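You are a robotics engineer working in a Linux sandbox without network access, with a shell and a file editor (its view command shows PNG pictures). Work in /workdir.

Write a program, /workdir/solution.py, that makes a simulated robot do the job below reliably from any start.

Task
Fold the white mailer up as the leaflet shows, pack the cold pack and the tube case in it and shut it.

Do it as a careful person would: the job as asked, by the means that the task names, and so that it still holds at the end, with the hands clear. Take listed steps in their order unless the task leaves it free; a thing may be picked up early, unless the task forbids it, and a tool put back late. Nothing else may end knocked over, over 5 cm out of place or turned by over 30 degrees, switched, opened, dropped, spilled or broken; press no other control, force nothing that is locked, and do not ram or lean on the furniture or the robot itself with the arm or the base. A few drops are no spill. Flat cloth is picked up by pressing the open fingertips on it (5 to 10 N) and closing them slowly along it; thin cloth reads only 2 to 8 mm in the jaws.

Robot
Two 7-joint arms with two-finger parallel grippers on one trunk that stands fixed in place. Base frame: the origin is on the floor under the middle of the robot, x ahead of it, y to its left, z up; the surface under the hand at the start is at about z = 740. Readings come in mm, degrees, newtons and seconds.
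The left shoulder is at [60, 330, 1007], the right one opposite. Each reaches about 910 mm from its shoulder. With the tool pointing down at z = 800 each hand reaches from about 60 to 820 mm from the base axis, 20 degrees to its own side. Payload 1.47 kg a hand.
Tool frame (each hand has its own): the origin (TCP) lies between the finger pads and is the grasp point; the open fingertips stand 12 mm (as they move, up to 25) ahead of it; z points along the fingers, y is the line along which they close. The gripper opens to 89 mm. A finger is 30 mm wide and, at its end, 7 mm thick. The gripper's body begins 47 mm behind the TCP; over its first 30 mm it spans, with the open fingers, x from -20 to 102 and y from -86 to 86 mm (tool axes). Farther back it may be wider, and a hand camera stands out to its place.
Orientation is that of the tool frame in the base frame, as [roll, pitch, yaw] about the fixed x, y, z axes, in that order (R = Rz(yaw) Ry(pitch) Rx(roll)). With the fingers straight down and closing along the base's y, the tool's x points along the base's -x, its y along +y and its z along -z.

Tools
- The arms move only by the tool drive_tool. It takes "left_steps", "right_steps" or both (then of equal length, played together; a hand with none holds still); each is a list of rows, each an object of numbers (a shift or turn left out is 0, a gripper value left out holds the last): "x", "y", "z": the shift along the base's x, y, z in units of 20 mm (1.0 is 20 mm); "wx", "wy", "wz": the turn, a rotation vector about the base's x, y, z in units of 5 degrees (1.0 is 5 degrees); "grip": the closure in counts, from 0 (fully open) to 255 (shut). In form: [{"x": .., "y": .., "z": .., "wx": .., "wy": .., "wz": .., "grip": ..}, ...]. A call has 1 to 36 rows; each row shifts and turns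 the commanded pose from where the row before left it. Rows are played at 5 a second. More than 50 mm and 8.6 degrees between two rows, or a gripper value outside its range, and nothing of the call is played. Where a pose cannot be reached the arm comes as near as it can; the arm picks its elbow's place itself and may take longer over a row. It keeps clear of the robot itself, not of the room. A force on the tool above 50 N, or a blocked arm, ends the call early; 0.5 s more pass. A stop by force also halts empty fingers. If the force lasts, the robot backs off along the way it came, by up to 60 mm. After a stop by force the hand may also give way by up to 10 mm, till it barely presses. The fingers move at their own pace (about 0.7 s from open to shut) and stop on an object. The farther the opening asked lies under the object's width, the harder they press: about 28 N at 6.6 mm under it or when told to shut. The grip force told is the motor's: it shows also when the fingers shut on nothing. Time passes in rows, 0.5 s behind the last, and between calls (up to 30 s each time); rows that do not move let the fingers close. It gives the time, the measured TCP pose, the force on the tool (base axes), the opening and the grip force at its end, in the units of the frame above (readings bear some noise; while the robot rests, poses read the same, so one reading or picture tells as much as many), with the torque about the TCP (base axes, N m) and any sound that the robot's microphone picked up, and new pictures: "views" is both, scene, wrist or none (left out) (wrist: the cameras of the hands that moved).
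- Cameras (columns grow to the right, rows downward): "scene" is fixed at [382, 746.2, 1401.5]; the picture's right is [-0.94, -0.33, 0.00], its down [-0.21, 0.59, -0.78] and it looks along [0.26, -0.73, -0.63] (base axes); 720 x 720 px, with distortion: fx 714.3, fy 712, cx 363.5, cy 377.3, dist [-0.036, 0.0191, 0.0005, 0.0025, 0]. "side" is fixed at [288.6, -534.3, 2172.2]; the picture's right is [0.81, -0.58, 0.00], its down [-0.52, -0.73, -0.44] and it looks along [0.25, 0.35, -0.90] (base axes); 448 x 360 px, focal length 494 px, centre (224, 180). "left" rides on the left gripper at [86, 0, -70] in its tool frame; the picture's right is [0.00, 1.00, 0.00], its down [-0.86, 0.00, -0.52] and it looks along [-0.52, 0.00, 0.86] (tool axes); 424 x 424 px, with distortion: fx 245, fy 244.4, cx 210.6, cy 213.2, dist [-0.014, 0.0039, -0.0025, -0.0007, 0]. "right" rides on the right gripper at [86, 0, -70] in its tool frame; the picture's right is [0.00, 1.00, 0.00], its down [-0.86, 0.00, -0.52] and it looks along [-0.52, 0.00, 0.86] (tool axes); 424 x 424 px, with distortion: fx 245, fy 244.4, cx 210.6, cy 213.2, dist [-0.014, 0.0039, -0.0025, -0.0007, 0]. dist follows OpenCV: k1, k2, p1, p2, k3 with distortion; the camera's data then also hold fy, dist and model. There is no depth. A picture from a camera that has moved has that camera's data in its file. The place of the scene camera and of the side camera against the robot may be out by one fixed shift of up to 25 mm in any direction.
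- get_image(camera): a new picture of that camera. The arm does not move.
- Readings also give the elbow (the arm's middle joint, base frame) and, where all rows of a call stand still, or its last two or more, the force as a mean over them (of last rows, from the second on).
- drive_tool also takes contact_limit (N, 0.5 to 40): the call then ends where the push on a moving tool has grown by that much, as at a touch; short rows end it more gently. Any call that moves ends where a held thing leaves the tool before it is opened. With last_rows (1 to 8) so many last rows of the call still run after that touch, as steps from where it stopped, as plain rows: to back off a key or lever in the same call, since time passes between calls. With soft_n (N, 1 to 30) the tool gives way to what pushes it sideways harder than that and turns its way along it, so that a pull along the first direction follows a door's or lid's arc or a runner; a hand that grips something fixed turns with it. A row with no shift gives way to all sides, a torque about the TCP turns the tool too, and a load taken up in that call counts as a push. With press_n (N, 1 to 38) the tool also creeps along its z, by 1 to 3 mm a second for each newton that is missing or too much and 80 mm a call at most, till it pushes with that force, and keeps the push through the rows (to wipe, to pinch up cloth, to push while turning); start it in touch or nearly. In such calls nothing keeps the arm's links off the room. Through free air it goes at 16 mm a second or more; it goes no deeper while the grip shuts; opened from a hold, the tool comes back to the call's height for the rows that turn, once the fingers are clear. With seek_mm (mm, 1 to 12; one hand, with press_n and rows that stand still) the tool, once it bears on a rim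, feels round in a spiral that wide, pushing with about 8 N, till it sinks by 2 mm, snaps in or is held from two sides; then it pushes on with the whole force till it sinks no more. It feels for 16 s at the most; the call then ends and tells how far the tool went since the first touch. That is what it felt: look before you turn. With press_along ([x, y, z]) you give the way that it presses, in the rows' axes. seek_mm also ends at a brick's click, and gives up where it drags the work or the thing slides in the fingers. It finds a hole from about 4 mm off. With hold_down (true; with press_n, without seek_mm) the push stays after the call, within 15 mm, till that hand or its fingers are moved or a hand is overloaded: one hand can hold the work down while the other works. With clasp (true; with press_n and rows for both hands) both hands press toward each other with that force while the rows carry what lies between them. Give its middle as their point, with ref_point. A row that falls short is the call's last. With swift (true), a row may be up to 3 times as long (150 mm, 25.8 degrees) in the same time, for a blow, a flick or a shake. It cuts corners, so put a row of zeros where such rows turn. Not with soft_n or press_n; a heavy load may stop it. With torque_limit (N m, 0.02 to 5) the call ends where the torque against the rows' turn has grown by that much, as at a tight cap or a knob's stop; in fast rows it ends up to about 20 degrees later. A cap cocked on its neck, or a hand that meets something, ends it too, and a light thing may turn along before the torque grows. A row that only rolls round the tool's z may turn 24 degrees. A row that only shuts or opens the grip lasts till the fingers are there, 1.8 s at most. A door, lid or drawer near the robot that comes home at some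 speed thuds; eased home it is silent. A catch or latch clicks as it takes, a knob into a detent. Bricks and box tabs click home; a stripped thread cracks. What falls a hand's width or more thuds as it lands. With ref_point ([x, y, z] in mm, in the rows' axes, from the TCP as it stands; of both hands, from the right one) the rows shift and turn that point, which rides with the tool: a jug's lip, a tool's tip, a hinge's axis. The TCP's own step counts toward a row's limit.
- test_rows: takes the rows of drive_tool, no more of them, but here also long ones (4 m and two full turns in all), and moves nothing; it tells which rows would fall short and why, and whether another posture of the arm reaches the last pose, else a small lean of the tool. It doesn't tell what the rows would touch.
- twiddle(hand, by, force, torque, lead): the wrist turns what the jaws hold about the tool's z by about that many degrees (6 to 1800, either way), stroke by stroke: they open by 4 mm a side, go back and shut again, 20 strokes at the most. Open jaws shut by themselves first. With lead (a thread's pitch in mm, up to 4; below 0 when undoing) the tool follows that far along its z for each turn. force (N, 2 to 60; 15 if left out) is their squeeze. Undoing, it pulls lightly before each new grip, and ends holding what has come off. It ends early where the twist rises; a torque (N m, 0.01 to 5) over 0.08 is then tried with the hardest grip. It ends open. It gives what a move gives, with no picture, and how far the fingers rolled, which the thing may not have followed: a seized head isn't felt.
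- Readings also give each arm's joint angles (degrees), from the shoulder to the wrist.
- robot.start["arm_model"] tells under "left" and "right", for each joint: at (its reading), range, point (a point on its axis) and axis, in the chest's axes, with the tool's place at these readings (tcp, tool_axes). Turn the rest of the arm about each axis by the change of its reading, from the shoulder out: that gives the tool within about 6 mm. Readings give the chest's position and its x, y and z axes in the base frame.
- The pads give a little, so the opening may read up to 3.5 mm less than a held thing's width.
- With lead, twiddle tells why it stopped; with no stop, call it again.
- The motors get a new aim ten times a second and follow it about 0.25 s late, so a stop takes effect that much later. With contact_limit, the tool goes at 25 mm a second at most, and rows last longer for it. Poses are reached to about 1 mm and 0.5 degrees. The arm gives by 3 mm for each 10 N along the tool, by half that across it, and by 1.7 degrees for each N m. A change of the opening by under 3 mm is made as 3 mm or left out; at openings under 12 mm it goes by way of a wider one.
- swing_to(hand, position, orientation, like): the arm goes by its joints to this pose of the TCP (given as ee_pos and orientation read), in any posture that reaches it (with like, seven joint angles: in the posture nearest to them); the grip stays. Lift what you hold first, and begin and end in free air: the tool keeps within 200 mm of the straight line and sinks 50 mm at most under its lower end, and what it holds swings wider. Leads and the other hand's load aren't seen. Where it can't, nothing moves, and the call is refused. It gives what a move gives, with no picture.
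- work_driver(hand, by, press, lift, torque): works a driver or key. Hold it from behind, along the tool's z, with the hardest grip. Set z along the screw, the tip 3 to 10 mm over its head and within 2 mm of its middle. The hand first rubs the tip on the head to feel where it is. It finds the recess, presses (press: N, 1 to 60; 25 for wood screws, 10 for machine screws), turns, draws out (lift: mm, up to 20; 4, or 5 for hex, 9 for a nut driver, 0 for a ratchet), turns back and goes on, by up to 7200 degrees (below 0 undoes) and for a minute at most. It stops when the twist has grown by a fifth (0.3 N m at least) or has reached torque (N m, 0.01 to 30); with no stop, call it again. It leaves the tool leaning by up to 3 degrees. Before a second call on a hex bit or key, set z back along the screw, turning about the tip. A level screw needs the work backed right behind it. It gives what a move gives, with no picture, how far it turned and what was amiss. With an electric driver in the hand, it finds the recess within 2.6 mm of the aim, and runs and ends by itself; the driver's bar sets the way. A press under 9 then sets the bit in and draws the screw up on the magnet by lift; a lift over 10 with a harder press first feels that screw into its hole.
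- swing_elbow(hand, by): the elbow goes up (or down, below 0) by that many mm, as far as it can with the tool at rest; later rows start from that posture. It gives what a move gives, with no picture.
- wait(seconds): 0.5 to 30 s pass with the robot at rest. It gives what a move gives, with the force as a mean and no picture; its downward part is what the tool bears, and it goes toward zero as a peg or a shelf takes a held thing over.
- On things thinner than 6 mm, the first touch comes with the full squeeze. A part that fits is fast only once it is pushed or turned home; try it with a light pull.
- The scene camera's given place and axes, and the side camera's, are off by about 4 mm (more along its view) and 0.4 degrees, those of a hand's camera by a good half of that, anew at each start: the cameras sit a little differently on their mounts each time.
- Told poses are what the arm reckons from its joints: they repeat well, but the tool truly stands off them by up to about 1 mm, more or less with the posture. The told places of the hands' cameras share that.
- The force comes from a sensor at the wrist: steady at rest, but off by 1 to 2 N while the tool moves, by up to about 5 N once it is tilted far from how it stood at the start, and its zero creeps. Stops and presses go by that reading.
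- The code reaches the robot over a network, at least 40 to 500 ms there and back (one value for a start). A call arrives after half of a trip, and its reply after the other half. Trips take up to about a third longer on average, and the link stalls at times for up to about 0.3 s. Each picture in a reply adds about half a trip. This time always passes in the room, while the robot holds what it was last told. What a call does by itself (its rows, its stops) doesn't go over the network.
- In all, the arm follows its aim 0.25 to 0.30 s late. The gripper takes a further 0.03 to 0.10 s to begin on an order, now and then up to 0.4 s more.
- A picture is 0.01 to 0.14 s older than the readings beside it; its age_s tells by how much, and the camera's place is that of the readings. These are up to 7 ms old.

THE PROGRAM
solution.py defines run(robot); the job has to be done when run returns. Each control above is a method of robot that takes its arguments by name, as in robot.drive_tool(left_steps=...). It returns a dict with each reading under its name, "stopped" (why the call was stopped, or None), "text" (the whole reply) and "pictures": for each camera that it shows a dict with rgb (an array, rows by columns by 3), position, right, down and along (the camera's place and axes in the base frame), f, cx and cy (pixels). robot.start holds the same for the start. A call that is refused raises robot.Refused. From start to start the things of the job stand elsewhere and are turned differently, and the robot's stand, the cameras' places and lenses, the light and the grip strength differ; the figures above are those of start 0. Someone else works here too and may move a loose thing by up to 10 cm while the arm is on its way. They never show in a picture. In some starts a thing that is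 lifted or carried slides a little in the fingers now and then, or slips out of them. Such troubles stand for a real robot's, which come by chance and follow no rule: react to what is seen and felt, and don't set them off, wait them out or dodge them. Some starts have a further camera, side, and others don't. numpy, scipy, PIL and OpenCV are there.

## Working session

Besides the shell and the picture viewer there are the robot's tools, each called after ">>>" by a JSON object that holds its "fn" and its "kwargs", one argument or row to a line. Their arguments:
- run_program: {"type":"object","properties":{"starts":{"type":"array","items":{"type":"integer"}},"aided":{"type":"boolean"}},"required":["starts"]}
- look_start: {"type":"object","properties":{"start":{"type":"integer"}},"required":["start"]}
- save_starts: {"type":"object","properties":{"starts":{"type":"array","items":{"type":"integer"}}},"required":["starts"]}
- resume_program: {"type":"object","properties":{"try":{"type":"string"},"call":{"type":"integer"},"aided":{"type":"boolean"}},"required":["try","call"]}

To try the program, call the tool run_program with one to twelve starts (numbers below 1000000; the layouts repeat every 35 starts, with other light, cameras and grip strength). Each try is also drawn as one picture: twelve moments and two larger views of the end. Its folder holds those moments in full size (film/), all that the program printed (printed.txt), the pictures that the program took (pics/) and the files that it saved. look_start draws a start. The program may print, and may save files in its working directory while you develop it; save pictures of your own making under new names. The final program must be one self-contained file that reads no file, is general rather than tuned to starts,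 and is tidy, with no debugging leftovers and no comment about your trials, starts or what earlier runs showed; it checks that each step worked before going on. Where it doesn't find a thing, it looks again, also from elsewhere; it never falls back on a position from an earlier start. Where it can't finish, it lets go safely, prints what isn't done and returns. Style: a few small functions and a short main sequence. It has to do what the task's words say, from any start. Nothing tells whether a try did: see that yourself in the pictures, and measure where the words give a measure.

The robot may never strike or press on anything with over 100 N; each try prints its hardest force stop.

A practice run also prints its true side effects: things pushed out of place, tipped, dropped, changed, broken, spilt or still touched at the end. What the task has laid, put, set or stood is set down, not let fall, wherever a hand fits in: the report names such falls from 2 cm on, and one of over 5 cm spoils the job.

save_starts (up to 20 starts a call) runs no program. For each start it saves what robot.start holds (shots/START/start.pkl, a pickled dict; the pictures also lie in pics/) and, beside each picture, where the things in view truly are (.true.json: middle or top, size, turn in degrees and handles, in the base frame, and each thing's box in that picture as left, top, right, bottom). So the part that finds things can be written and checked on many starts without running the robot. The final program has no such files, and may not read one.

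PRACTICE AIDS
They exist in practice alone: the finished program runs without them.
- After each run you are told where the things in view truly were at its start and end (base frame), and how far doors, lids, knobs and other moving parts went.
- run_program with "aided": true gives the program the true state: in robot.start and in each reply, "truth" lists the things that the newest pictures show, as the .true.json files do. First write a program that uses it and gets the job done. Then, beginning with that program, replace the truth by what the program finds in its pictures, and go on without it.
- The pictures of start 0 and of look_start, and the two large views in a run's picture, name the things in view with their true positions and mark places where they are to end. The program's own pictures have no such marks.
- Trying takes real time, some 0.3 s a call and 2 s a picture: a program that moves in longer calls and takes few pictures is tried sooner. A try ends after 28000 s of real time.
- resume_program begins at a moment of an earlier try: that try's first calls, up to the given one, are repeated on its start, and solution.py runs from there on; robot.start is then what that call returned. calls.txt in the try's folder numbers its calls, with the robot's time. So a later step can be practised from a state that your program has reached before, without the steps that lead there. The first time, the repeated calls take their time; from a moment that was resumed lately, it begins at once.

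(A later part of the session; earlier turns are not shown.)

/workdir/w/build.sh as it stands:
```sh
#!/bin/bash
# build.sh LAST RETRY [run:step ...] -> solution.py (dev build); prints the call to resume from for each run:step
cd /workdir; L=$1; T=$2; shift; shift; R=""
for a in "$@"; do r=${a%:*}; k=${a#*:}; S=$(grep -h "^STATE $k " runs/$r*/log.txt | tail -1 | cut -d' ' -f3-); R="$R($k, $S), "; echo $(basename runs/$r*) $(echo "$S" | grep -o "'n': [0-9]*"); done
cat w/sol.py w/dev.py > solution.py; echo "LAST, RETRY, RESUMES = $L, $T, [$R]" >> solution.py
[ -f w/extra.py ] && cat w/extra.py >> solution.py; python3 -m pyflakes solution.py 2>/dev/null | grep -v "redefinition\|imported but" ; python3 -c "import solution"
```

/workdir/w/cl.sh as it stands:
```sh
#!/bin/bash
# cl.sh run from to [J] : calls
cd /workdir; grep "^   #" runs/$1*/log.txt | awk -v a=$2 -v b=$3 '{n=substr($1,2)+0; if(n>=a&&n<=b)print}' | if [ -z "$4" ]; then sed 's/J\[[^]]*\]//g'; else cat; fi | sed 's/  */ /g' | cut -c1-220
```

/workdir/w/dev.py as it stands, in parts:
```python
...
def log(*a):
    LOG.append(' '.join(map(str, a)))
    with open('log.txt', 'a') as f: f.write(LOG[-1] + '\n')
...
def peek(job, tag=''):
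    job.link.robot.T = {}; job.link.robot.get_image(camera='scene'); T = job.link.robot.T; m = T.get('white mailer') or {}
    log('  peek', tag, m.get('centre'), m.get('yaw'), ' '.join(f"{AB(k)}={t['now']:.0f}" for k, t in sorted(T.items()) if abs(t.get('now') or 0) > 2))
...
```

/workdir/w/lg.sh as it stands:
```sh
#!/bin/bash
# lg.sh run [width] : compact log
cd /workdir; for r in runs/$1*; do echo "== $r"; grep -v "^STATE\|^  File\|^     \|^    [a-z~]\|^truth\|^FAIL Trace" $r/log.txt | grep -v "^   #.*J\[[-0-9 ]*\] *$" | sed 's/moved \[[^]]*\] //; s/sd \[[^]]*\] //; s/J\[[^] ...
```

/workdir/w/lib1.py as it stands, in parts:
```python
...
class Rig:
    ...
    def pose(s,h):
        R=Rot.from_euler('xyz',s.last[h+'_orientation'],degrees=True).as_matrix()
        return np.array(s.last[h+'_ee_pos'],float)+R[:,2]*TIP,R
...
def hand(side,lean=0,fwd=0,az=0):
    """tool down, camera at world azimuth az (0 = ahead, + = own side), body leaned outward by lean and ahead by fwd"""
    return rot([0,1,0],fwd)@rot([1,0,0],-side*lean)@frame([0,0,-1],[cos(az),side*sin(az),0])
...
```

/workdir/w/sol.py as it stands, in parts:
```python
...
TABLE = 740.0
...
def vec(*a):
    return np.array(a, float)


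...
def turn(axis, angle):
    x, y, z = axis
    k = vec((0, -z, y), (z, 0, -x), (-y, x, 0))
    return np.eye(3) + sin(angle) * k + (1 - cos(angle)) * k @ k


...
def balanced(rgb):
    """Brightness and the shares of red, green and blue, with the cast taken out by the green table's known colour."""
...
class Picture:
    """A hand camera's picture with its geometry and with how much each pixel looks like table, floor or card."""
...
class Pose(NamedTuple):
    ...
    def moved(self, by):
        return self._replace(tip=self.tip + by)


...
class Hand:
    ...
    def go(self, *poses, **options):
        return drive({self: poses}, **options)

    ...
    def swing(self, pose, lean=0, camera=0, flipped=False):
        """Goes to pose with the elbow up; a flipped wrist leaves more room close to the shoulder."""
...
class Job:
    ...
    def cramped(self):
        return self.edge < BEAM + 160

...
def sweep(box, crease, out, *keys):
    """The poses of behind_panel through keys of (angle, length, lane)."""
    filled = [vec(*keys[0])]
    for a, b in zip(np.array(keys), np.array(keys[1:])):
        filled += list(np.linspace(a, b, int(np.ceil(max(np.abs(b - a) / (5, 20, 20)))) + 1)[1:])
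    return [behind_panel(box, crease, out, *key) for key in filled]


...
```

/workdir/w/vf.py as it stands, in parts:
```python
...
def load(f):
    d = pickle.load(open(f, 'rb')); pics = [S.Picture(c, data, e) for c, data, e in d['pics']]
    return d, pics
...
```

>>> {"fn": "run_program", "kwargs": {
  "starts": [9,14,20,27,13,24],
  "aided": true
}}

```text
start 9: the program ran to its end; ended at 609 s after 258 calls; force stops 0; side effects: none; picture: runs/066_start9/film.png
truly, at the start (base frame, mm): white mailer middle [547.0, 40.0, 741.0], turned -167.0 degrees; cold pack middle [568.0, 473.0, 748.0], turned 62.0 degrees; white mailer inside top [548.0, 36.0, 743.0], turned -167.0 degrees; tube case middle [490.0, -265.0, 751.0], turned -57.0 degrees; white mailer right lid wing middle [481.0, -149.0, 741.0], turned to 0.0 degrees (shut 90.0, open 0.0); white mailer right back ear middle [454.0, -67.0, 741.0], turned to 0.0 degrees (shut 90.0, open 0.0); white mailer front wall middle [528.0, 123.0, 741.0], turned to 0.0 degrees (shut 90.0, open 0.0); white mailer right front ear middle [417.0, 97.0, 741.0], turned to -0.0 degrees (shut 90.0, open 0.0); white mailer lid middle [584.0, -126.0, 741.0], turned to -0.0 degrees (shut 90.0, open 0.0); white mailer tuck flap middle [602.0, -204.0, 741.0], turned to -0.0 degrees (shut 90.0, open 0.0); white mailer right wall top middle [391.0, 5.0, 741.0], turned to 0.0 degrees (shut 90.0, open 0.0); white mailer right outer wall middle [425.0, 12.0, 741.0], turned to -0.0 degrees (shut 90.0, open 0.0); white mailer right inner wall middle [357.0, -3.0, 741.0], turned to 0.0 degrees (shut 90.0, open 0.0); white mailer back wall middle [566.0, -44.0, 741.0], turned to -0.0 degrees (shut 90.0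, open 0.0); white mailer left front ear middle [639.0, 147.0, 741.0], turned to -0.0 degrees (shut 90.0, open 0.0); white mailer left lid wing middle [687.0, -103.0, 741.0], turned to 0.0 degrees (shut 90.0, open 0.0)
truly, at the end (base frame, mm): white mailer middle [468.0, -7.0, 741.0], turned 90.0 degrees; cold pack middle [568.0, 473.0, 748.0], turned 62.0 degrees; white mailer inside top [464.0, -7.0, 743.0], turned 90.0 degrees; tube case middle [613.0, -337.0, 751.0], turned -57.0 degrees; white mailer tuck flap middle [410.0, -6.0, 937.0], turned to 0.8 degrees (shut 90.0, open 0.0); white mailer lid middle [411.0, -6.0, 857.0], turned to 0.8 degrees (shut 90.0, open 0.0); white mailer left lid wing middle [412.0, -112.0, 857.0], turned to 1.2 degrees (shut 90.0, open 0.0); white mailer right lid wing middle [412.0, 99.0, 857.0], turned to 0.2 degrees (shut 90.0, open 0.0); white mailer front wall middle [522.0, -7.0, 773.0], turned to 90.3 degrees (shut 90.0, open 0.0); white mailer left wall top middle [468.0, -97.0, 805.0], turned to 80.9 degrees (shut 90.0, open 0.0); white mailer right front ear middle [498.0, 86.0, 771.0], turned to 82.9 degrees (shut 90.0, open 0.0); white mailer right back ear middle [437.0, 82.0, 772.0], turned to 92.9 degrees (shut 90.0, open 0.0); white mailer back wall middle [413.0, -6.0, 773.0], turned to 88.3 degrees (shut 90.0, open 0.0); white mailer left inner wall middle [468.0, -93.0, 775.0], turned to 98.4 degrees (shut 90.0, open 0.0); white mailer left front ear middle [498.0, -97.0, 771.0], turned to 89.5 degrees (shut 90.0, open 0.0); white mailer left outer wall middle [468.0, -100.0, 773.0], turned to 89.6 degrees (shut 90.0, open 0.0)
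truly, parts that move: white mailer right lid wing turns from 90 (shut) to 0 (open) degrees: 0 at the start, 0 to 0.2 on the way, 0.2 at the end; white mailer right back ear turns from 90 (shut) to 0 (open) degrees: 0 at the start, -28.7 to 168.5 on the way, 92.9 at the end; white mailer front wall turns from 90 (shut) to 0 (open) degrees: 0 at the start, 0 to 138.3 on the way, 90.3 at the end; white mailer right front ear turns from 90 (shut) to 0 (open) degrees: -0 at the start, -7.3 to 161.7 on the way, 82.9 at the end; white mailer lid turns from 90 (shut) to 0 (open) degrees: -0 at the start, -12.1 to 5.5 on the way, 0.8 at the end; white mailer tuck flap turns from 90 (shut) to 0 (open) degrees: -0 at the start, -0 to 1.3 on the way, 0.8 at the end; white mailer right wall top turns from 90 (shut) to 0 (open) degrees: 0 at the start, 0 to 0 on the way, -0 at the end; white mailer right outer wall turns from 90 (shut) to 0 (open) degrees: -0 at the start, -0 to 0.4 on the way, 0.2 at the end
roll_side_wall: the mailer does not look as it should
roll_side_wall: the mailer does not look as it should
roll_side_wall: the mailer does not look as it should
roll_side_wall: the mailer does not look as it should
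FAIL ['STEP 8 roll_side_wall call 152 t 409.2'] Trouble('roll side wall') | if RETRY: attempt(job, *step)

start 14: the program ran to its end; ended at 535 s after 246 calls; force stops 0; side effects: none; picture: runs/066_start14/film.png
truly, at the start (base frame, mm): white mailer middle [544.0, 140.0, 741.0], turned -49.0 degrees; cold pack middle [458.0, 399.0, 748.0], turned -68.0 degrees; white mailer inside top [547.0, 143.0, 743.0], turned -49.0 degrees; tube case middle [620.0, -237.0, 751.0], turned 170.0 degrees; white mailer left inner wall middle [417.0, 287.0, 741.0], turned to 0.0 degrees (shut 90.0, open 0.0); white mailer left wall top middle [439.0, 261.0, 741.0], turned to 0.0 degrees (shut 90.0, open 0.0); white mailer left back ear middle [533.0, 281.0, 741.0], turned to 0.0 degrees (shut 90.0, open 0.0); white mailer left outer wall middle [462.0, 235.0, 741.0], turned to -0.0 degrees (shut 90.0, open 0.0); white mailer left lid wing middle [603.0, 331.0, 741.0], turned to 0.0 degrees (shut 90.0, open 0.0); white mailer left front ear middle [406.0, 171.0, 741.0], turned to -0.0 degrees (shut 90.0, open 0.0); white mailer back wall middle [609.0, 196.0, 741.0], turned to -0.0 degrees (shut 90.0, open 0.0); white mailer lid middle [672.0, 251.0, 741.0], turned to -0.0 degrees (shut 90.0, open 0.0); white mailer front wall middle [479.0, 84.0, 741.0], turned to 0.0 degrees (shut 90.0, open 0.0); white mailer right front ear middle [555.0, -1.0, 741.0], turned to -0.0 degrees (shut 90.0, open 0.0); white mailer tuck flap middle [733.0, 303.0, 741.0], turned to -0.0 degrees (shut 90.0, open 0.0); white mailer right outer wall middle [626.0, 45.0, 741.0], turned to -0.0 degrees (shut 90.0, open 0.0)
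truly, at the end (base frame, mm): white mailer middle [462.0, -1.0, 741.0], turned 92.0 degrees; cold pack middle [457.0, 461.0, 748.0], turned -68.0 degrees; white mailer inside top [458.0, -1.0, 743.0], turned 92.0 degrees; tube case middle [673.0, -256.0, 751.0], turned 170.0 degrees; white mailer tuck flap middle [365.0, -4.0, 931.0], turned to 0.7 degrees (shut 90.0, open 0.0); white mailer lid middle [388.0, -3.0, 854.0], turned to -12.1 degrees (shut 90.0, open 0.0); white mailer left lid wing middle [391.0, -108.0, 855.0], turned to 0.2 degrees (shut 90.0, open 0.0); white mailer right lid wing middle [385.0, 102.0, 855.0], turned to 0.4 degrees (shut 90.0, open 0.0); white mailer front wall middle [521.0, 1.0, 772.0], turned to 80.3 degrees (shut 90.0, open 0.0); white mailer right front ear middle [519.0, 114.0, 771.0], turned to -0.8 degrees (shut 90.0, open 0.0); white mailer back wall middle [406.0, -3.0, 773.0], turned to 85.2 degrees (shut 90.0, open 0.0); white mailer left front ear middle [500.0, -91.0, 775.0], turned to 86.6 degrees (shut 90.0, open 0.0); white mailer left back ear middle [395.0, -112.0, 770.0], turned to -34.9 degrees (shut 90.0, open 0.0); white mailer right back ear middle [389.0, 107.0, 770.0], turned to -34.5 degrees (shut 90.0, open 0.0); white mailer left inner wall middle [467.0, -195.0, 742.0], turned to -0.0 degrees (shut 90.0, open 0.0); white mailer left wall top middle [467.0, -161.0, 742.0], turned to -0.0 degrees (shut 90.0, open 0.0)
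truly, parts that move: white mailer left inner wall turns from 90 (shut) to 0 (open) degrees: 0 at the start, 0 to 0 on the way, -0 at the end; white mailer left wall top turns from 90 (shut) to 0 (open) degrees: 0 at the start, 0 to 0 on the way, -0 at the end; white mailer left back ear turns from 90 (shut) to 0 (open) degrees: 0 at the start, -62 to 0.2 on the way, -34.9 at the end; white mailer left outer wall turns from 90 (shut) to 0 (open) degrees: -0 at the start, -0.2 to 0.2 on the way, 0 at the end; white mailer left lid wing turns from 90 (shut) to 0 (open) degrees: 0 at the start, 0 to 0.2 on the way, 0.2 at the end; white mailer left front ear turns from 90 (shut) to 0 (open) degrees: -0 at the start, -0.9 to 159.8 on the way, 86.6 at the end; white mailer back wall turns from 90 (shut) to 0 (open) degrees: -0 at the start, -0.1 to 156 on the way, 85.2 at the end; white mailer lid turns from 90 (shut) to 0 (open) degrees: -0 at the start, -28.8 to 5.9 on the way, -12.1 at the end
fold_ears: the right back ear is not folded
fold_ears: the right back ear is not folded
fold_ears: the right back ear is not folded
fold_ears: the right back ear is not folded
FAIL ['STEP 5 fold_ears call 113 t 293.8'] Trouble('fold ears') | if RETRY: attempt(job, *step)

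start 20: the program ran to its end; ended at 725 s after 307 calls; force stops 0; side effects: none; picture: runs/066_start20/film.png
truly, at the start (base frame, mm): white mailer middle [555.0, -69.0, 741.0], turned -6.0 degrees; cold pack middle [691.0, 354.0, 748.0], turned 69.0 degrees; white mailer inside top [555.0, -65.0, 743.0], turned -6.0 degrees; tube case middle [467.0, -400.0, 751.0], turned 37.0 degrees; white mailer left lid wing middle [468.0, 111.0, 741.0], turned to 0.0 degrees (shut 90.0, open 0.0); white mailer left back ear middle [451.0, 26.0, 741.0], turned to 0.0 degrees (shut 90.0, open 0.0); white mailer lid middle [573.0, 99.0, 741.0], turned to -0.0 degrees (shut 90.0, open 0.0); white mailer tuck flap middle [581.0, 179.0, 741.0], turned to -0.0 degrees (shut 90.0, open 0.0); white mailer left front ear middle [433.0, -141.0, 741.0], turned to -0.0 degrees (shut 90.0, open 0.0); white mailer back wall middle [564.0, 16.0, 741.0], turned to -0.0 degrees (shut 90.0, open 0.0); white mailer left outer wall middle [431.0, -56.0, 741.0], turned to -0.0 degrees (shut 90.0, open 0.0); white mailer left wall top middle [396.0, -52.0, 741.0], turned to -0.0 degrees (shut 90.0, open 0.0); white mailer front wall middle [546.0, -154.0, 741.0], turned to 0.0 degrees (shut 90.0, open 0.0); white mailer left inner wall middle [362.0, -49.0, 741.0], turned to -0.0 degrees (shut 90.0, open 0.0); white mailer right lid wing middle [677.0, 88.0, 741.0], turned to 0.0 degrees (shut 90.0, open 0.0); white mailer right back ear middle [677.0, 2.0, 741.0], turned to 0.0 degrees (shut 90.0, open 0.0)
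truly, at the end (base frame, mm): white mailer middle [467.0, 5.0, 741.0], turned 91.0 degrees; cold pack middle [470.0, 9.0, 751.0], turned 91.0 degrees; white mailer inside top [463.0, 5.0, 743.0], turned 91.0 degrees; tube case middle [469.0, 7.0, 771.0], turned -89.0 degrees; white mailer right wall top middle [465.0, 95.0, 805.0], turned to 80.7 degrees (shut 90.0, open 0.0); white mailer left wall top middle [468.0, -85.0, 805.0], turned to 80.0 degrees (shut 90.0, open 0.0); white mailer right lid wing middle [464.0, 85.0, 779.0], turned to 96.6 degrees (shut 90.0, open 0.0); white mailer right back ear middle [436.0, 95.0, 771.0], turned to 89.5 degrees (shut 90.0, open 0.0); white mailer left lid wing middle [467.0, -77.0, 779.0], turned to 89.9 degrees (shut 90.0, open 0.0); white mailer left back ear middle [438.0, -85.0, 771.0], turned to 89.5 degrees (shut 90.0, open 0.0); white mailer right outer wall middle [465.0, 99.0, 773.0], turned to 89.6 degrees (shut 90.0, open 0.0); white mailer right inner wall middle [465.0, 92.0, 775.0], turned to 98.6 degrees (shut 90.0, open 0.0); white mailer left outer wall middle [468.0, -88.0, 773.0], turned to 89.6 degrees (shut 90.0, open 0.0); white mailer left inner wall middle [468.0, -81.0, 775.0], turned to 99.3 degrees (shut 90.0, open 0.0); white mailer right front ear middle [496.0, 96.0, 772.0], turned to 89.5 degrees (shut 90.0, open 0.0); white mailer lid middle [466.0, 5.0, 802.0], turned to 91.3 degrees (shut 90.0, open 0.0)
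truly, parts that move: white mailer left lid wing turns from 90 (shut) to 0 (open) degrees: 0 at the start, -8.2 to 172 on the way, 89.9 at the end; white mailer left back ear turns from 90 (shut) to 0 (open) degrees: 0 at the start, -28 to 166.5 on the way, 89.5 at the end; white mailer lid turns from 90 (shut) to 0 (open) degrees: -0 at the start, -35.1 to 91.3 on the way, 91.3 at the end; white mailer tuck flap turns from 90 (shut) to 0 (open) degrees: -0 at the start, -0 to 120.6 on the way, 88.3 at the end; white mailer left front ear turns from 90 (shut) to 0 (open) degrees: -0 at the start, -5.6 to 160.3 on the way, 89.5 at the end; white mailer back wall turns from 90 (shut) to 0 (open) degrees: -0 at the start, -0.1 to 147 on the way, 91.2 at the end; white mailer left outer wall turns from 90 (shut) to 0 (open) degrees: -0 at the start, -0.4 to 90.4 on the way, 89.6 at the end; white mailer left wall top turns from 90 (shut) to 0 (open) degrees: -0 at the start, -0 to 99.2 on the way, 80 at the end
done; calls 307

start 27: the program ran to its end; ended at 741 s after 303 calls; force stops 0; side effects: none; picture: runs/066_start27/film.png
truly, at the start (base frame, mm): white mailer middle [475.0, 49.0, 741.0], turned 173.0 degrees; cold pack middle [650.0, 315.0, 748.0], turned 96.0 degrees; white mailer inside top [475.0, 45.0, 743.0], turned 173.0 degrees; tube case middle [575.0, -377.0, 751.0], turned 68.0 degrees; white mailer lid middle [453.0, -119.0, 741.0], turned to -0.0 degrees (shut 90.0, open 0.0); white mailer tuck flap middle [443.0, -199.0, 741.0], turned to -0.0 degrees (shut 90.0, open 0.0); white mailer right lid wing middle [349.0, -106.0, 741.0], turned to 0.0 degrees (shut 90.0, open 0.0); white mailer right front ear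 middle [373.0, 147.0, 741.0], turned to -0.0 degrees (shut 90.0, open 0.0); white mailer front wall middle [486.0, 133.0, 741.0], turned to 0.0 degrees (shut 90.0, open 0.0); white mailer back wall middle [464.0, -36.0, 741.0], turned to -0.0 degrees (shut 90.0, open 0.0); white mailer left lid wing middle [558.0, -133.0, 741.0], turned to 0.0 degrees (shut 90.0, open 0.0); white mailer right back ear middle [352.0, -20.0, 741.0], turned to 0.0 degrees (shut 90.0, open 0.0); white mailer right outer wall middle [351.0, 65.0, 741.0], turned to -0.0 degrees (shut 90.0, open 0.0); white mailer left back ear middle [577.0, -49.0, 741.0], turned to 0.0 degrees (shut 90.0, open 0.0); white mailer right wall top middle [317.0, 69.0, 741.0], turned to -0.0 degrees (shut 90.0, open 0.0); white mailer right inner wall middle [283.0, 74.0, 741.0], turned to -0.0 degrees (shut 90.0, open 0.0)
truly, at the end (base frame, mm): white mailer middle [471.0, -1.0, 741.0], turned 90.0 degrees; cold pack middle [475.0, 4.0, 751.0], turned 90.0 degrees; white mailer inside top [467.0, -1.0, 743.0], turned 90.0 degrees; tube case middle [475.0, -1.0, 771.0], turned 90.0 degrees; white mailer left wall top middle [470.0, -91.0, 805.0], turned to 80.2 degrees (shut 90.0, open 0.0); white mailer right wall top middle [472.0, 89.0, 805.0], turned to 80.1 degrees (shut 90.0, open 0.0); white mailer left lid wing middle [469.0, -80.0, 779.0], turned to 96.7 degrees (shut 90.0, open 0.0); white mailer left back ear middle [441.0, -91.0, 771.0], turned to 89.5 degrees (shut 90.0, open 0.0); white mailer right lid wing middle [470.0, 81.0, 779.0], turned to 90.0 degrees (shut 90.0, open 0.0); white mailer right back ear middle [442.0, 89.0, 771.0], turned to 89.5 degrees (shut 90.0, open 0.0); white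 mailer left outer wall middle [470.0, -94.0, 773.0], turned to 89.6 degrees (shut 90.0, open 0.0); white mailer left inner wall middle [470.0, -87.0, 775.0], turned to 99.0 degrees (shut 90.0, open 0.0); white mailer right outer wall middle [472.0, 93.0, 773.0], turned to 89.6 degrees (shut 90.0, open 0.0); white mailer right inner wall middle [472.0, 86.0, 775.0], turned to 99.1 degrees (shut 90.0, open 0.0); white mailer left front ear middle [501.0, -91.0, 772.0], turned to 89.5 degrees (shut 90.0, open 0.0); white mailer lid middle [471.0, -1.0, 802.0], turned to 91.3 degrees (shut 90.0, open 0.0)
truly, parts that move: white mailer lid turns from 90 (shut) to 0 (open) degrees: -0 at the start, -34.9 to 91.3 on the way, 91.3 at the end; white mailer tuck flap turns from 90 (shut) to 0 (open) degrees: -0 at the start, -0 to 120.7 on the way, 88.3 at the end; white mailer right lid wing turns from 90 (shut) to 0 (open) degrees: 0 at the start, -7.7 to 172 on the way, 90 at the end; white mailer right front ear turns from 90 (shut) to 0 (open) degrees: -0 at the start, -6.9 to 162.2 on the way, 89.5 at the end; white mailer front wall turns from 90 (shut) to 0 (open) degrees: 0 at the start, 0 to 138.3 on the way, 89.2 at the end; white mailer back wall turns from 90 (shut) to 0 (open) degrees: -0 at the start, -0.1 to 147.1 on the way, 91.2 at the end; white mailer left lid wing turns from 90 (shut) to 0 (open) degrees: 0 at the start, 0 to 172 on the way, 96.7 at the end; white mailer right back ear turns from 90 (shut) to 0 (open) degrees: 0 at the start, -28.4 to 165.7 on the way, 89.5 at the end
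done; calls 303

start 13: the program ran to its end; ended at 964 s after 402 calls; force stops 0; side effects: none; picture: runs/066_start13/film.png
truly, at the start (base frame, mm): white mailer middle [672.0, 162.0, 741.0], turned 73.0 degrees; cold pack middle [608.0, 381.0, 748.0], turned -117.0 degrees; white mailer inside top [668.0, 163.0, 743.0], turned 73.0 degrees; tube case middle [581.0, -244.0, 751.0], turned 96.0 degrees; white mailer left inner wall middle [614.0, -23.0, 741.0], turned to 0.0 degrees (shut 90.0, open 0.0); white mailer left wall top middle [625.0, 9.0, 741.0], turned to 0.0 degrees (shut 90.0, open 0.0); white mailer left back ear middle [558.0, 78.0, 741.0], turned to 0.0 degrees (shut 90.0, open 0.0); white mailer left lid wing middle [479.0, 112.0, 741.0], turned to 0.0 degrees (shut 90.0, open 0.0); white mailer left outer wall middle [635.0, 43.0, 741.0], turned to -0.0 degrees (shut 90.0, open 0.0); white mailer left front ear middle [719.0, 29.0, 741.0], turned to -0.0 degrees (shut 90.0, open 0.0)
truly, at the end (base frame, mm): white mailer middle [522.0, 6.0, 741.0], turned 91.0 degrees; cold pack middle [524.0, 4.0, 751.0], turned -90.0 degrees; white mailer inside top [518.0, 6.0, 743.0], turned 91.0 degrees; tube case middle [525.0, 6.0, 771.0], turned 92.0 degrees; white mailer right wall top middle [520.0, 96.0, 805.0], turned to 80.6 degrees (shut 90.0, open 0.0); white mailer left wall top middle [524.0, -84.0, 805.0], turned to 80.9 degrees (shut 90.0, open 0.0); white mailer left lid wing middle [523.0, -76.0, 779.0], turned to 90.4 degrees (shut 90.0, open 0.0); white mailer left back ear middle [495.0, -85.0, 771.0], turned to 89.5 degrees (shut 90.0, open 0.0); white mailer right lid wing middle [520.0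, 83.0, 780.0], turned to 102.1 degrees (shut 90.0, open 0.0); white mailer right back ear middle [491.0, 96.0, 771.0], turned to 89.5 degrees (shut 90.0, open 0.0); white mailer right outer wall middle [520.0, 100.0, 773.0], turned to 89.6 degrees (shut 90.0, open 0.0); white mailer right inner wall middle [520.0, 93.0, 775.0], turned to 98.7 degrees (shut 90.0, open 0.0); white mailer left outer wall middle [525.0, -87.0, 773.0], turned to 89.6 degrees (shut 90.0, open 0.0); white mailer left inner wall middle [524.0, -80.0, 775.0], turned to 98.3 degrees (shut 90.0, open 0.0); white mailer right front ear middle [551.0, 97.0, 772.0], turned to 89.5 degrees (shut 90.0, open 0.0); white mailer lid middle [522.0, 6.0, 802.0], turned to 91.3 degrees (shut 90.0, open 0.0)
truly, parts that move: white mailer left inner wall turns from 90 (shut) to 0 (open) degrees: 0 at the start, 0 to 108.1 on the way, 98.3 at the end; white mailer left wall top turns from 90 (shut) to 0 (open) degrees: 0 at the start, 0 to 98.8 on the way, 80.9 at the end; white mailer left back ear turns from 90 (shut) to 0 (open) degrees: 0 at the start, -26.9 to 170.9 on the way, 89.5 at the end; white mailer left lid wing turns from 90 (shut) to 0 (open) degrees: 0 at the start, -8.4 to 172 on the way, 90.4 at the end; white mailer left outer wall turns from 90 (shut) to 0 (open) degrees: -0 at the start, -0.3 to 90.3 on the way, 89.6 at the end; white mailer left front ear turns from 90 (shut) to 0 (open) degrees: -0 at the start, -5.8 to 158.5 on the way, 89.5 at the end; white mailer right lid wing turns from 90 (shut) to 0 (open) degrees: 0 at the start, 0 to 172 on the way, 102.1 at the end; white mailer right back ear turns from 90 (shut) to 0 (open) degrees: 0 at the start, -26.9 to 169.1 on the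 way, 89.5 at the end
fold_wing: the left wing is not folded
fold_wing: the left wing is not folded
done; calls 402

start 24: the program ran to its end; ended at 826 s after 366 calls; force stops 0; side effects: none; picture: runs/066_start24/film.png
truly, at the start (base frame, mm): white mailer middle [636.0, 158.0, 741.0], turned 29.0 degrees; cold pack middle [725.0, 523.0, 748.0], turned -80.0 degrees; white mailer inside top [634.0, 162.0, 743.0], turned 29.0 degrees; tube case middle [652.0, -31.0, 751.0], turned 180.0 degrees; white mailer left inner wall middle [466.0, 65.0, 741.0], turned to 0.0 degrees (shut 90.0, open 0.0); white mailer left front ear middle [577.0, 30.0, 741.0], turned to -0.0 degrees (shut 90.0, open 0.0); white mailer left wall top middle [496.0, 81.0, 741.0], turned to -0.0 degrees (shut 90.0, open 0.0); white mailer left outer wall middle [527.0, 98.0, 741.0], turned to -0.0 degrees (shut 90.0, open 0.0); white mailer left back ear middle [496.0, 177.0, 741.0], turned to 0.0 degrees (shut 90.0, open 0.0); white mailer front wall middle [677.0, 84.0, 741.0], turned to 0.0 degrees (shut 90.0, open 0.0); white mailer back wall middle [595.0, 233.0, 741.0], turned to -0.0 degrees (shut 90.0, open 0.0); white mailer left lid wing middle [462.0, 256.0, 741.0], turned to 0.0 degrees (shut 90.0, open 0.0)
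truly, at the end (base frame, mm): white mailer middle [518.0, 4.0, 741.0], turned 90.0 degrees; cold pack middle [522.0, 2.0, 751.0], turned -90.0 degrees; white mailer inside top [514.0, 4.0, 743.0], turned 90.0 degrees; tube case middle [520.0, 4.0, 771.0], turned 90.0 degrees; white mailer left wall top middle [517.0, -86.0, 805.0], turned to 80.2 degrees (shut 90.0, open 0.0); white mailer right wall top middle [519.0, 94.0, 805.0], turned to 80.5 degrees (shut 90.0, open 0.0); white mailer left lid wing middle [516.0, -78.0, 779.0], turned to 90.0 degrees (shut 90.0, open 0.0); white mailer left back ear middle [488.0, -86.0, 771.0], turned to 89.5 degrees (shut 90.0, open 0.0); white mailer right back ear middle [489.0, 94.0, 771.0], turned to 89.5 degrees (shut 90.0, open 0.0); white mailer right lid wing middle [518.0, 83.0, 779.0], turned to 96.5 degrees (shut 90.0, open 0.0); white mailer left outer wall middle [517.0, -90.0, 773.0], turned to 89.6 degrees (shut 90.0, open 0.0); white mailer left inner wall middle [517.0, -82.0, 775.0], turned to 99.0 degrees (shut 90.0, open 0.0); white mailer right outer wall middle [519.0, 97.0, 773.0], turned to 89.6 degrees (shut 90.0, open 0.0); white mailer right inner wall middle [519.0, 90.0, 775.0], turned to 98.8 degrees (shut 90.0, open 0.0); white mailer lid middle [518.0, 4.0, 802.0], turned to 91.3 degrees (shut 90.0, open 0.0); white mailer left front ear middle [548.0, -86.0, 772.0], turned to 89.5 degrees (shut 90.0, open 0.0)
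truly, parts that move: white mailer left inner wall turns from 90 (shut) to 0 (open) degrees: 0 at the start, 0 to 110.2 on the way, 99 at the end; white mailer left front ear turns from 90 (shut) to 0 (open) degrees: -0 at the start, -4.7 to 158.5 on the way, 89.5 at the end; white mailer left wall top turns from 90 (shut) to 0 (open) degrees: -0 at the start, -0 to 98.9 on the way, 80.2 at the end; white mailer left outer wall turns from 90 (shut) to 0 (open) degrees: -0 at the start, -0.5 to 90.3 on the way, 89.6 at the end; white mailer left back ear turns from 90 (shut) to 0 (open) degrees: 0 at the start, -25 to 171.9 on the way, 89.5 at the end; white mailer front wall turns from 90 (shut) to 0 (open) degrees: 0 at the start, 0 to 137.1 on the way, 89.2 at the end; white mailer back wall turns from 90 (shut) to 0 (open) degrees: -0 at the start, -0.1 to 145.3 on the way, 91.2 at the end; white mailer left lid wing turns from 90 (shut) to 0 (open) degrees: 0 at the start, -9.8 to 172 on the way, 90 at the end
set_aside: the fingers meet something at the tube case
pack: stopped in row 5 (left hand): the held thing left the tool; the commanded pose is now the measured one
done; calls 366
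```

```bash
cd /workdir; w/lg.sh 066_start9 170 | sed -n '/STEP 2/,$p' | grep -v "past\|^   #" | head -44; echo; w/lg.sh 066_start14 170 | sed -n '/STEP 2/,$p' | head -24; grep -h past runs/066_start{13,20,24,27}/log.txt | grep -v ear | tr '\n' ';'
```

```text
STEP 2 raise_back_wall call 22 t 37.2
 fit #27 ok [ 546.6 39.9 -167.3] err [-0.4 -0.1 -0.3] n 370/382 sh 0.001 
 fit #34 ok [ 478.4 48.8 -166.4] err [-0.6 -0.2 -0.4] n 359/383 sh 0.001 
 fit #41 ok [ 417.3 55.8 -167.1] err [ 0.3 -0.2 -0.1] n 319/373 sh 0.001 
 fit #48 ok [ 350.7 56.8 -166.9] err [-0.3 0.8 0.1] n 263/353 sh 0.001 
 fit #55 ok [ 338. 58.8 -181.8] err [-0. -0.2 0.2] n 250/343 sh 0.001 
 fit #62 ok [ 328. 54.9 -182.3] err [-0. -0.1 -0.3] n 231/337 sh 0.001 
 fit #67 ok [ 328.5 54.5 -182.2] err [ 0.5 0.5 -0.2] n 144/203 sh 0.000 
 fit #79 ok [ 331.1 53.4 -182.1] err [ 0.1 -0.6 -0.1] n 165/314 sh 0.001 BW=89/87
STEP 3 raise_front_wall call 79 t 201.4
 fit #85 ok [ 334.2 51. -182.2] err [ 2.2 -1. -0.2] n 80/156 sh 0.002 BW=82/81 LBE=-9/-14
 fit #98 ok [ 334. 48.3 -180.9] err [-0. -1.7 0.1] n 178/317 sh 0.001 FW=83/82 BW=82/80
STEP 4 turn_to_bench call 98 t 281.2
 fit #107 ok [460.3 -0.1 90.4] err [ 0.3 -0.1 0.4] n 99/127 sh 0.000 FW=90/89 BW=80/79 RBE=-9/-14
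STEP 5 fold_ears call 107 t 307.6
 fit #119 ok [463.8 -1.1 89.9] err [ 0.8 -0.1 -0.1] n 112/142 sh 0.002 FW=90/90 BW=78/78 RBE=-9/-14
STEP 6 fold_ears call 119 t 337.8
 fit #125 ok [462.3 -1.6 89.6] err [ 0.3 0.4 -0.4] n 234/290 sh 0.001 FW=83 BW=80
 fit #132 ok [461.5 -2.4 90.1] err [-1.5 -0.4 0.1] n 91/114 sh 0.000 FW=90/90 BW=80/79
 fit #144 ok [465.1 -1.4 90.2] err [-0.9 0.6 0.2] n 116/145 sh 0.001 FW=90/91 BW=78/78
STEP 7 raise_side_wall call 144 t 389.1
 fit #152 ok [462.7 -1.5 89.6] err [-0.3 1.5 -0.4] n 93/133 sh 0.001 FW=90/90 BW=77/77 ROW=20/20
STEP 8 roll_side_wall call 152 t 409.2
 fit #158 ok [463.4 -3.1 90.2] err [-0.6 -0.1 0.2] n 63/100 sh 0.001 FW=90/90 BW=90/88 ROW=20/20
 #168 drive t461 r [470 -93 786] F[-12.3 -9.4 37.6] w9.6 g27 heard: click, click
 fit #173 BAD [462.9 -3.3 90.9] err [-1.1 -0.3 0.9] n 23/63 sh 0.002 FW=90/90 BW=89/88
 fit #173 BAD [840. 120.1 91.6] err [376. 123.1 1.6] n 40/60 sh 0.011 FW=90/90 BW=89/88
TROUBLE Trouble('the mailer does not look as it should')
 fit #185 ok [463.2 -2.4 90.4] err [-0.8 0.6 0.4] n 120/236 sh 0.004 FW=90 BW=89
 fit #188 ok [463.3 -1.6 89.8] err [-0.7 1.4 -0.2] n 143/212 sh 0.002 FW=90 BW=89
 fit #191 ok [463.3 -2. 89.8] err [-0.7 1. -0.2] n 144/203 sh 0.002 FW=90 BW=89
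 fit #198 BAD [463.1 -2.8 90.6] err [-1.9 1.2 0.6] n 17/82 sh 0.000 FW=90/90 BW=89/88
 fit #198 BAD [840.2 111.7 91.9] err [375.2 115.7 1.9] n 35/60 sh 0.007 FW=90/90 BW=89/88
TROUBLE Trouble('the mailer does not look as it should')
 fit #210 ok [463.9 -3.7 90.4] err [-1.1 0.3 0.4] n 134/238 sh 0.003 FW=90 BW=89
 fit #213 ok [464.5 -2.8 89.9] err [-0.5 1.2 -0.1] n 150/215 sh 0.001 FW=91 BW=90
 fit #216 ok [464.5 -2.7 89.9] err [-0.5 1.3 -0.1] n 147/225 sh 0.001 FW=91 BW=89
 fit #223 BAD [465.7 -4.6 90.6] err [-0.3 0.4 0.6] n 13/67 sh 0.002 FW=90/90 BW=89/88
 fit #223 BAD [840.8 115.4 91.8] err [374.8 120.4 1.8] n 34/59 sh 0.009 FW=90/90 BW=89/88
TROUBLE Trouble('the mailer does not look as it should')
 fit #235 ok [466.4 -4.8 90.6] err [-0.6 0.2 0.6] n 119/239 sh 0.004 FW=90 BW=89
 fit #238 ok [466.3 -4.1 90. ] err [-0.7 0.9 0. ] n 147/226 sh 0.001 FW=91 BW=89
 fit #241 ok [466.4 -4.2 90. ] err [-0.6 0.8 0. ] n 142/207 sh 0.001 FW=91 BW=89
 fit #248 BAD [466.6 -6.1 90.7] err [-1.4 0.9 0.7] n 14/61 sh 0.001 FW=90/90 BW=89/88

STEP 2 raise_back_wall call 36 t 51.2
 fit #41 ok [544.8 139.7 -49.1] err [ 0.8 -0.3 -0.1] n 342/365 sh 0.001 
 fit #49 ok [550.9 72.9 -2.5] err [ 0.9 -0.1 0.5] n 362/382 sh 0.001 
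 fit #56 ok [501.2 28.5 0.9] err [ 1.2 -0.5 -0.1] n 367/383 sh 0.001 
 fit #63 ok [449. -14.2 0.6] err [ 1. -0.2 0.6] n 338/378 sh 0.001 
 fit #70 ok [393.3 -56.3 1. ] err [ 1.3 -0.3 0. ] n 275/369 sh 0.001 
 fit #75 ok [393.4 -56. 1.1] err [0.4 0. 0.1] n 172/219 sh 0.000 
 fit #86 ok [420.5 -68.5 -22.2] err [ 1.5 0.5 -0.2] n 228/337 sh 0.005 BW=86/92 LID=-0/-11 RBE=-9/-35
STEP 3 raise_front_wall call 86 t 196.7
 fit #92 ok [424.8 -67.5 -22. ] err [ 1.8 -0.5 0. ] n 130/168 sh 0.006 BW=82/85 LID=0/-11 LBE=-9/-35 RBE=-9/-35
 fit #104 ok [429.1 -64.4 -25.1] err [ 1.1 -0.4 -0.1] n 266/357 sh 0.004 FW=79/80 BW=81/84 LID=0/-12 RBE=-9/-35
STEP 4 turn_to_bench call 104 t 267.6
 fit #113 ok [461.8 -3.1 90.1] err [-0.2 -1.1 0.1] n 99/136 sh 0.008 FW=90/90 BW=77/84 LID=-1/-12 LBE=-9/-35
STEP 5 fold_ears call 113 t 293.8
 fit #125 ok [463.3 -3.1 89.8] err [ 0.3 -1.1 -0.2] n 104/152 sh 0.000 FW=90/90 BW=78/85 LID=-0/-12 LBE=-9/-35
 past right front ear 0 1.00 true 79.6
 past right back ear 0 0.24 true None
TROUBLE Trouble('the right back ear is not folded')
 fit #137 ok [461. -1.7 89.9] err [ 0. 0.3 -0.1] n 177/252 [6628, 6604, 6586, 6250, 5859] sh 0.003 FW=85 BW=78 RBE=93/-35
 fit #140 ok [461.5 -2.1 90. ] err [ 0.5 -0.1 0. ] n 218/302 [10800, 10745, 10631, 10552, 9583] sh 0.005 FW=81 BW=78 LID=-0/-12 LBE=-9/-35 RBE=93/-35
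 fit #143 ok [461.6 -2.1 90. ] err [ 0.6 -0.1 0. ] n 220/303 sh 0.005 FW=81 BW=78 LID=-0/-12 LBE=-9/-35 RBE=93/-35
 fit #150 ok [462.3 -3.4 90.2] err [ 0.3 -1.4 0.2] n 108/149 sh 0.002 FW=90/90 BW=77/84 LID=-1/-12 LBE=-9/-35
 fit #162 ok [463.7 -3.1 90.4] err [-0.3 -1.1 0.4] n 103/150 sh 0.001 FW=90/90 BW=78/85 LID=-0/-12 LBE=-9/-35
 past right front ear 0 1.00 true 83.5
  past right wing 65 1.00 true None;  past left wing 65 0.50 true None;  past left wing 65 0.50 true None;  past left wing 65 0.52 true None;  past lid 72 1.00 true 91.3;  past lid 45 1.00 true 91.3;  past lid 10 0.89 true 91.3;  past lid -25 0.96 true 91.3;  past right wing 65 1.00 true None;  past left wing 65 0.92 true None;  past lid 72 1.00 true 91.3;  past lid 45 1.00 true 91.3;  past lid 10 0.96 true 91.3;  past lid -25 0.95 true 91.3;  past right wing 65 1.00 true None;  past left wing 65 0.70 true None;  past lid 72 1.00 true 91.3;  past lid 45 1.00 true 91.3;  past lid 10 0.98 true 91.3;  past lid -25 0.92 true 91.3;  past left wing 65 1.00 true None;  past right wing 65 1.00 true None;  past lid 72 1.00 true 91.3;  past lid 45 1.00 true 91.3;  past lid 10 0.82 true 91.3;  past lid -25 1.00 true 91.3;
```

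```bash
cd /workdir; w/cl.sh 066_start14 71 84; w/cl.sh 066_start20 48 75 | sed -n 4,22p | cut -c1-120; w/lg.sh 066_start20 120 | sed -n '/STEP 2/,/STEP 4/p' | tail -7; python3 w/vf.py runs/066_start9/fit173_4.pkl runs/066_start9/fit079_15.pkl mask; python3 - <<'E'
import cv2
m=cv2.imread('/workdir/w/m.png'); import numpy as np
a=np.hstack([m[:636,:636],m[636:1272,:636]]); b=m[1272:1908]
cv2.imwrite('/workdir/w/m.png',cv2.resize(np.vstack([a,b]),None,fx=0.8,fy=0.8,interpolation=cv2.INTER_AREA))
E
```

```text
 #71 drive t129 r [ 380 -113 774] F[-0.5 1.2 -1.2] w0.0 g21 
 #72 drive t130 r [ 379 -113 764] F[-0.9 1.1 -0.7] w0.0 g21 
 #73 drive t132 r [ 379 -112 763] F[-5.6 -1. 18.8] w0.0 g21 
 #74 drive t133 l [364 148 964] F[-0.1 0.3 -0.2] w0.0 g23 
 #76 swing t137 l [306 355 929] F[ 0. 0.3 -0.1] w0.0 g22 
 #77 drive t139 l [306 266 709] F[ 0.1 0.8 -0.1] w0.0 g23 
 #78 drive t147 l [372 -4 861] F[-0.1 1.3 0.9] w0.0 g23 
 #79 drive t151 l [374 -30 791] F[-4.5 20.6 16.5] w0.0 g22 
 #80 wait t181 l [373 -34 788] F[-1.9 11.7 7.5] w0.0 g23 r [ 386 -118 763] F[ 1.4 -8.4 20.1] w0.0 g20 
 #81 drive t188 l [369 119 935] F[-0.1 0.3 -0.2] w0.0 g23 
 #82 drive t191 l [306 356 930] F[ 0.1 0.2 -0.2] w0.0 g23 
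 #83 drive t193 r [ 379 -159 884] F[-0.8 1.4 -0.9] w0.0 g21 
 #84 drive t197 l [363 149 964] F[ 0. 0.2 -0.3] w0.0 g22 r [ 364 -260 963] F[-0.2 0.6 -0.5] w0.0 g21 
 #52 drive t102 l [357 150 964] F[-0.8 0.3 -1.1] w0.0 g17 
 #54 swing t106 l [307 356 929] F[-1.3 -0.8 -1.5] w0.0 g18 
 #55 drive t109 l [307 266 710] F[-1.1 -0.6 -1.4] w0.0 g17 
 #56 drive t117 l [365 -3 861] F[-2. 0.7 0. ] w0.0 g17 
 #57 drive t121 l [368 -30 790] F[-3.8 15.6 12.2] w0.0 g17 
 #58 wait t152 l [368 -33 789] F[-1.7 10.7 8.4] w0.0 g17 r [ 378 -116 762] F[-0.6 -9.1 20.7] w0.0 g12 
 #59 drive t159 l [360 120 936] F[-1.3 -0.5 -1.3] w0.0 g17 
 #60 drive t161 l [306 357 930] F[-1.2 -0.8 -1.3] w0.0 g18 
 #61 drive t163 r [ 373 -158 883] F[ 0.3 0.4 -0.4] w0.0 g12 
 #62 drive t167 l [357 150 964] F[-0.6 0.1 -1. ] w0.0 g17 r [ 357 -258 964] F[ 0.1 -0.2 -0.3] w0.0 g13 
 #65 drive t171 l [ 391 -79 1044] F[-0.3 0.2 -0.5] w0.0 g18 
 #66 drive t174 l [405 -45 777] F[-0.3 0.2 -0.7] w0.0 g18 
 #67 drive t175 l [406 -45 768] F[-0.1 0.5 -0.1] w0.0 g17 
 #68 drive t177 l [406 -46 767] F[-6. 5. 20.4] w0.0 g16 
 #69 drive t178 r [ 360 -259 964] F[ 0.1 -0.1 0. ] w0.0 g12 
 #71 swing t182 r [ 306 -313 944] F[ 0.5 0.1 -0.3] w0.0 g12 
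 #72 drive t184 r [ 305 -222 723] F[ 0.3 0.4 -0.3] w0.0 g12 
 #73 drive t191 r [364 -87 795] F[ 1.3 -12.7 -0.5] w0.0 g14 
 #74 wait t222 l [410 -43 767] F[-3.2 9.5 20.5] w0.0 g16 r [364 -85 796] F[ 0.9 -10.2 -0.3] w0.0 g17 
 fit #48 ok [386.8 -54.8 2.3] err [-0.2 0.2 0.3] n 284/360 sh 0.001 
 fit #53 ok [387.2 -54.3 2.2] err [-0.8 -0.3 0.2] n 168/214 sh 0.000 
 fit #64 ok [390.4 -55.4 2.1] err [-0.6 0.6 0.1] n 276/356 sh 0.001 BW=88/87
STEP 3 raise_front_wall call 64 t 166.6
 fit #70 ok [391.7 -54.9 2.4] err [-0.3 -0.9 0.4] n 130/163 sh 0.002 BW=82/81
 fit #82 ok [393.3 -52.1 1.1] err [-0.7 -0.1 0.1] n 279/349 sh 0.000 FW=83/82 BW=80/80
STEP 4 turn_to_bench call 82 t 238.9
[462.9  -3.3  90.9] [1.8 1.8 1.3] 23 0.0016348773841961854 {'front wall': 90, 'back wall': 89, 'left front ear': 83, 'left back ear': 93, 'right front ear': 90, 'right back ear': 90, 'right outer wall': 90, 'right wall top': 80, 'right inner wall': 99}
[ 331.1   53.4 -182.1] [0.7 0.5 0.2] 165 0.0014445556724153224 {'back wall': 89, 'left back ear': -11, 'right back ear': -11}
```

View /workdir/w/m.png

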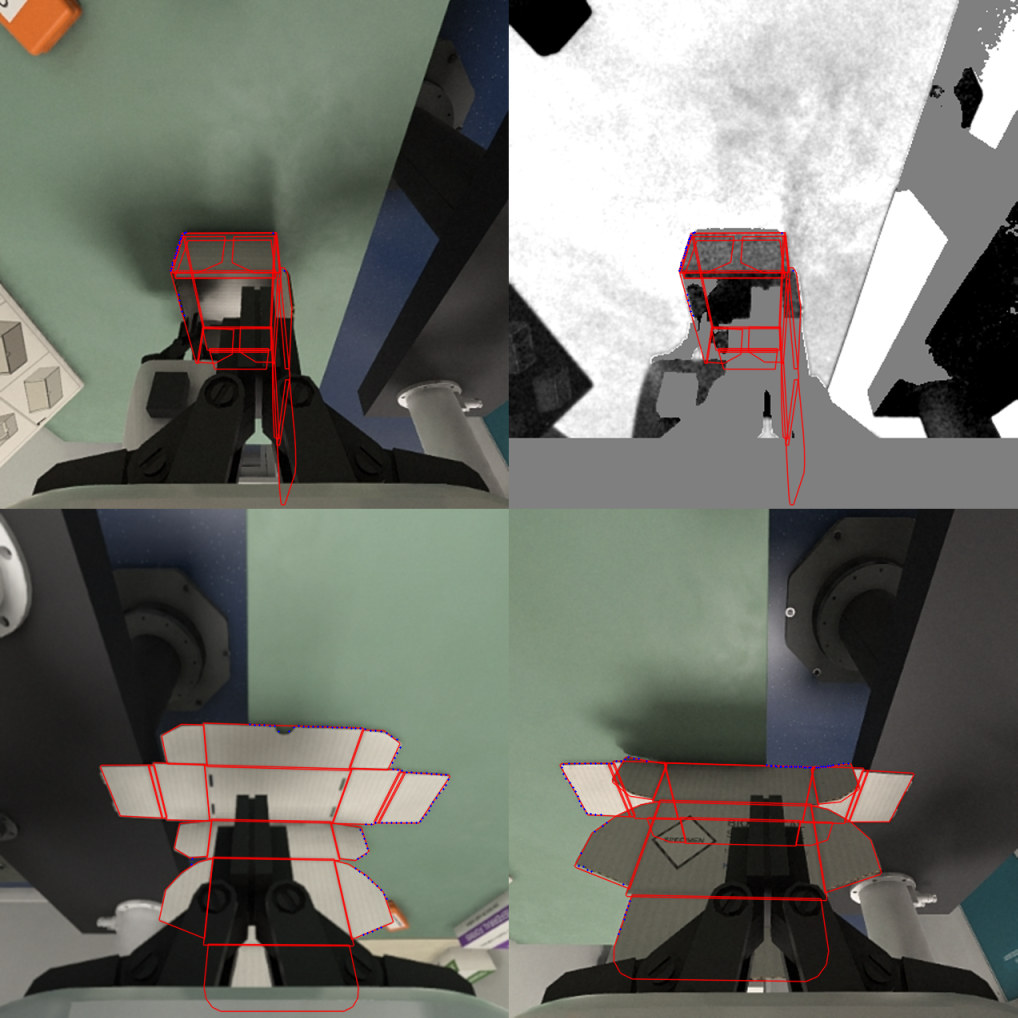

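```bash
cd /workdir; cat > w/extra.py <<'E'
def overfold(job, hand, end, length, there, back):
    box, out = job.box, (0, end)
    lane = (job.edge - 41 - box(0, end * (54 + length), 0)[0]) / box.R[0, 0]
    log('lane', lane, 'edge', job.edge)
    poses = sweep(box, (0, 54 * end), out, (-5, length, lane), (there[0][0], length, lane), *there[1:])
    square = turn(Z, 90 - 90 * job.lid_side - box.yaw)
    poses = [pose._replace(R=square @ pose.R) if pose.tip[2] < TABLE - 10 else pose for pose in poses]
    before, clear = (poses[0].moved(vec(0, y * end * job.lid_side, z)) for y, z in ((40, 0), (130, 220)))
    hand.swing(clear, lean=40, flipped=job.cramped())
    hand.go(before.moved(Z * 110), before)
    for k in range(0, len(poses), 3):
        hand.go(*poses[k:k + 3], step=20); peek(job, k)
    1/0
E
w/build.sh 2 False 066_start14:2; cd w; python3 - <<'E'
import pickle, numpy as np, sol as S, cv2
np.set_printoptions(precision=2,suppress=True,linewidth=200)
d=pickle.load(open('../runs/066_start9/fit173_4.pkl','rb')); c,data,e=d['pics'][0]
rgb=np.array(data['rgb']); light,r,g,b=S.balanced(rgb); p=S.Picture(c,data,e)
for x in (170,200):
  print('col',x); 
  for y in range(184,204,2): print(y,rgb[y,x],round(light[y,x]),'%.3f'%(g-(r+b)/2)[y,x],'%.2f'%p.ground[y,x], end=' | ')
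  print()
print('row 210'); 
for x in range(136,156,2): print(x,rgb[210,x],round(light[210,x]),'%.3f'%(g-(r+b)/2)[210,x],end=' | ')
print(); print('finger',rgb[260,212],rgb[300,212],rgb[330,180],light[260,212],light[330,180], 'table',rgb[80,200],light[80,200])
E
```

```text
066_start14 'n': 70
col 170
184 [49 57 45] 58 0.159 1.00 | 186 [45 52 42] 53 0.153 1.00 | 188 [42 49 40] 50 0.146 1.00 | 190 [34 40 33] 41 0.146 nan | 192 [26 30 23] 32 0.152 nan | 194 [46 46 39] 48 0.066 0.49 | 196 [56 55 48] 60 0.047 0.35 | 198 [62 60 52] 67 0.042 0.31 | 200 [73 71 62] 75 0.045 0.33 | 202 [70 68 58] 76 0.048 0.35 | 
col 200
184 [48 55 46] 56 0.142 1.00 | 186 [45 53 41] 52 0.153 1.00 | 188 [43 48 39] 49 0.135 1.00 | 190 [37 41 34] 41 0.129 nan | 192 [29 34 26] 33 0.152 nan | 194 [41 42 35] 44 0.081 0.60 | 196 [57 58 49] 61 0.065 0.48 | 198 [62 62 51] 67 0.074 0.55 | 200 [71 70 61] 75 0.052 0.39 | 202 [73 72 63] 79 0.044 0.33 | 
row 210
136 [57 67 54] 67 0.154 | 138 [56 65 53] 65 0.148 | 140 [55 63 51] 64 0.145 | 142 [53 62 50] 62 0.151 | 144 [52 60 49] 60 0.141 | 146 [62 66 54] 71 0.103 | 148 [82 81 70] 88 0.058 | 150 [83 82 71] 88 0.053 | 152 [83 81 70] 88 0.047 | 154 [79 77 66] 85 0.049 | 
finger [20 20 16] [28 29 25] [8 8 4] 22.484309525530744 13.654584263361839 table [132 146 128] 153.84254204326805
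```

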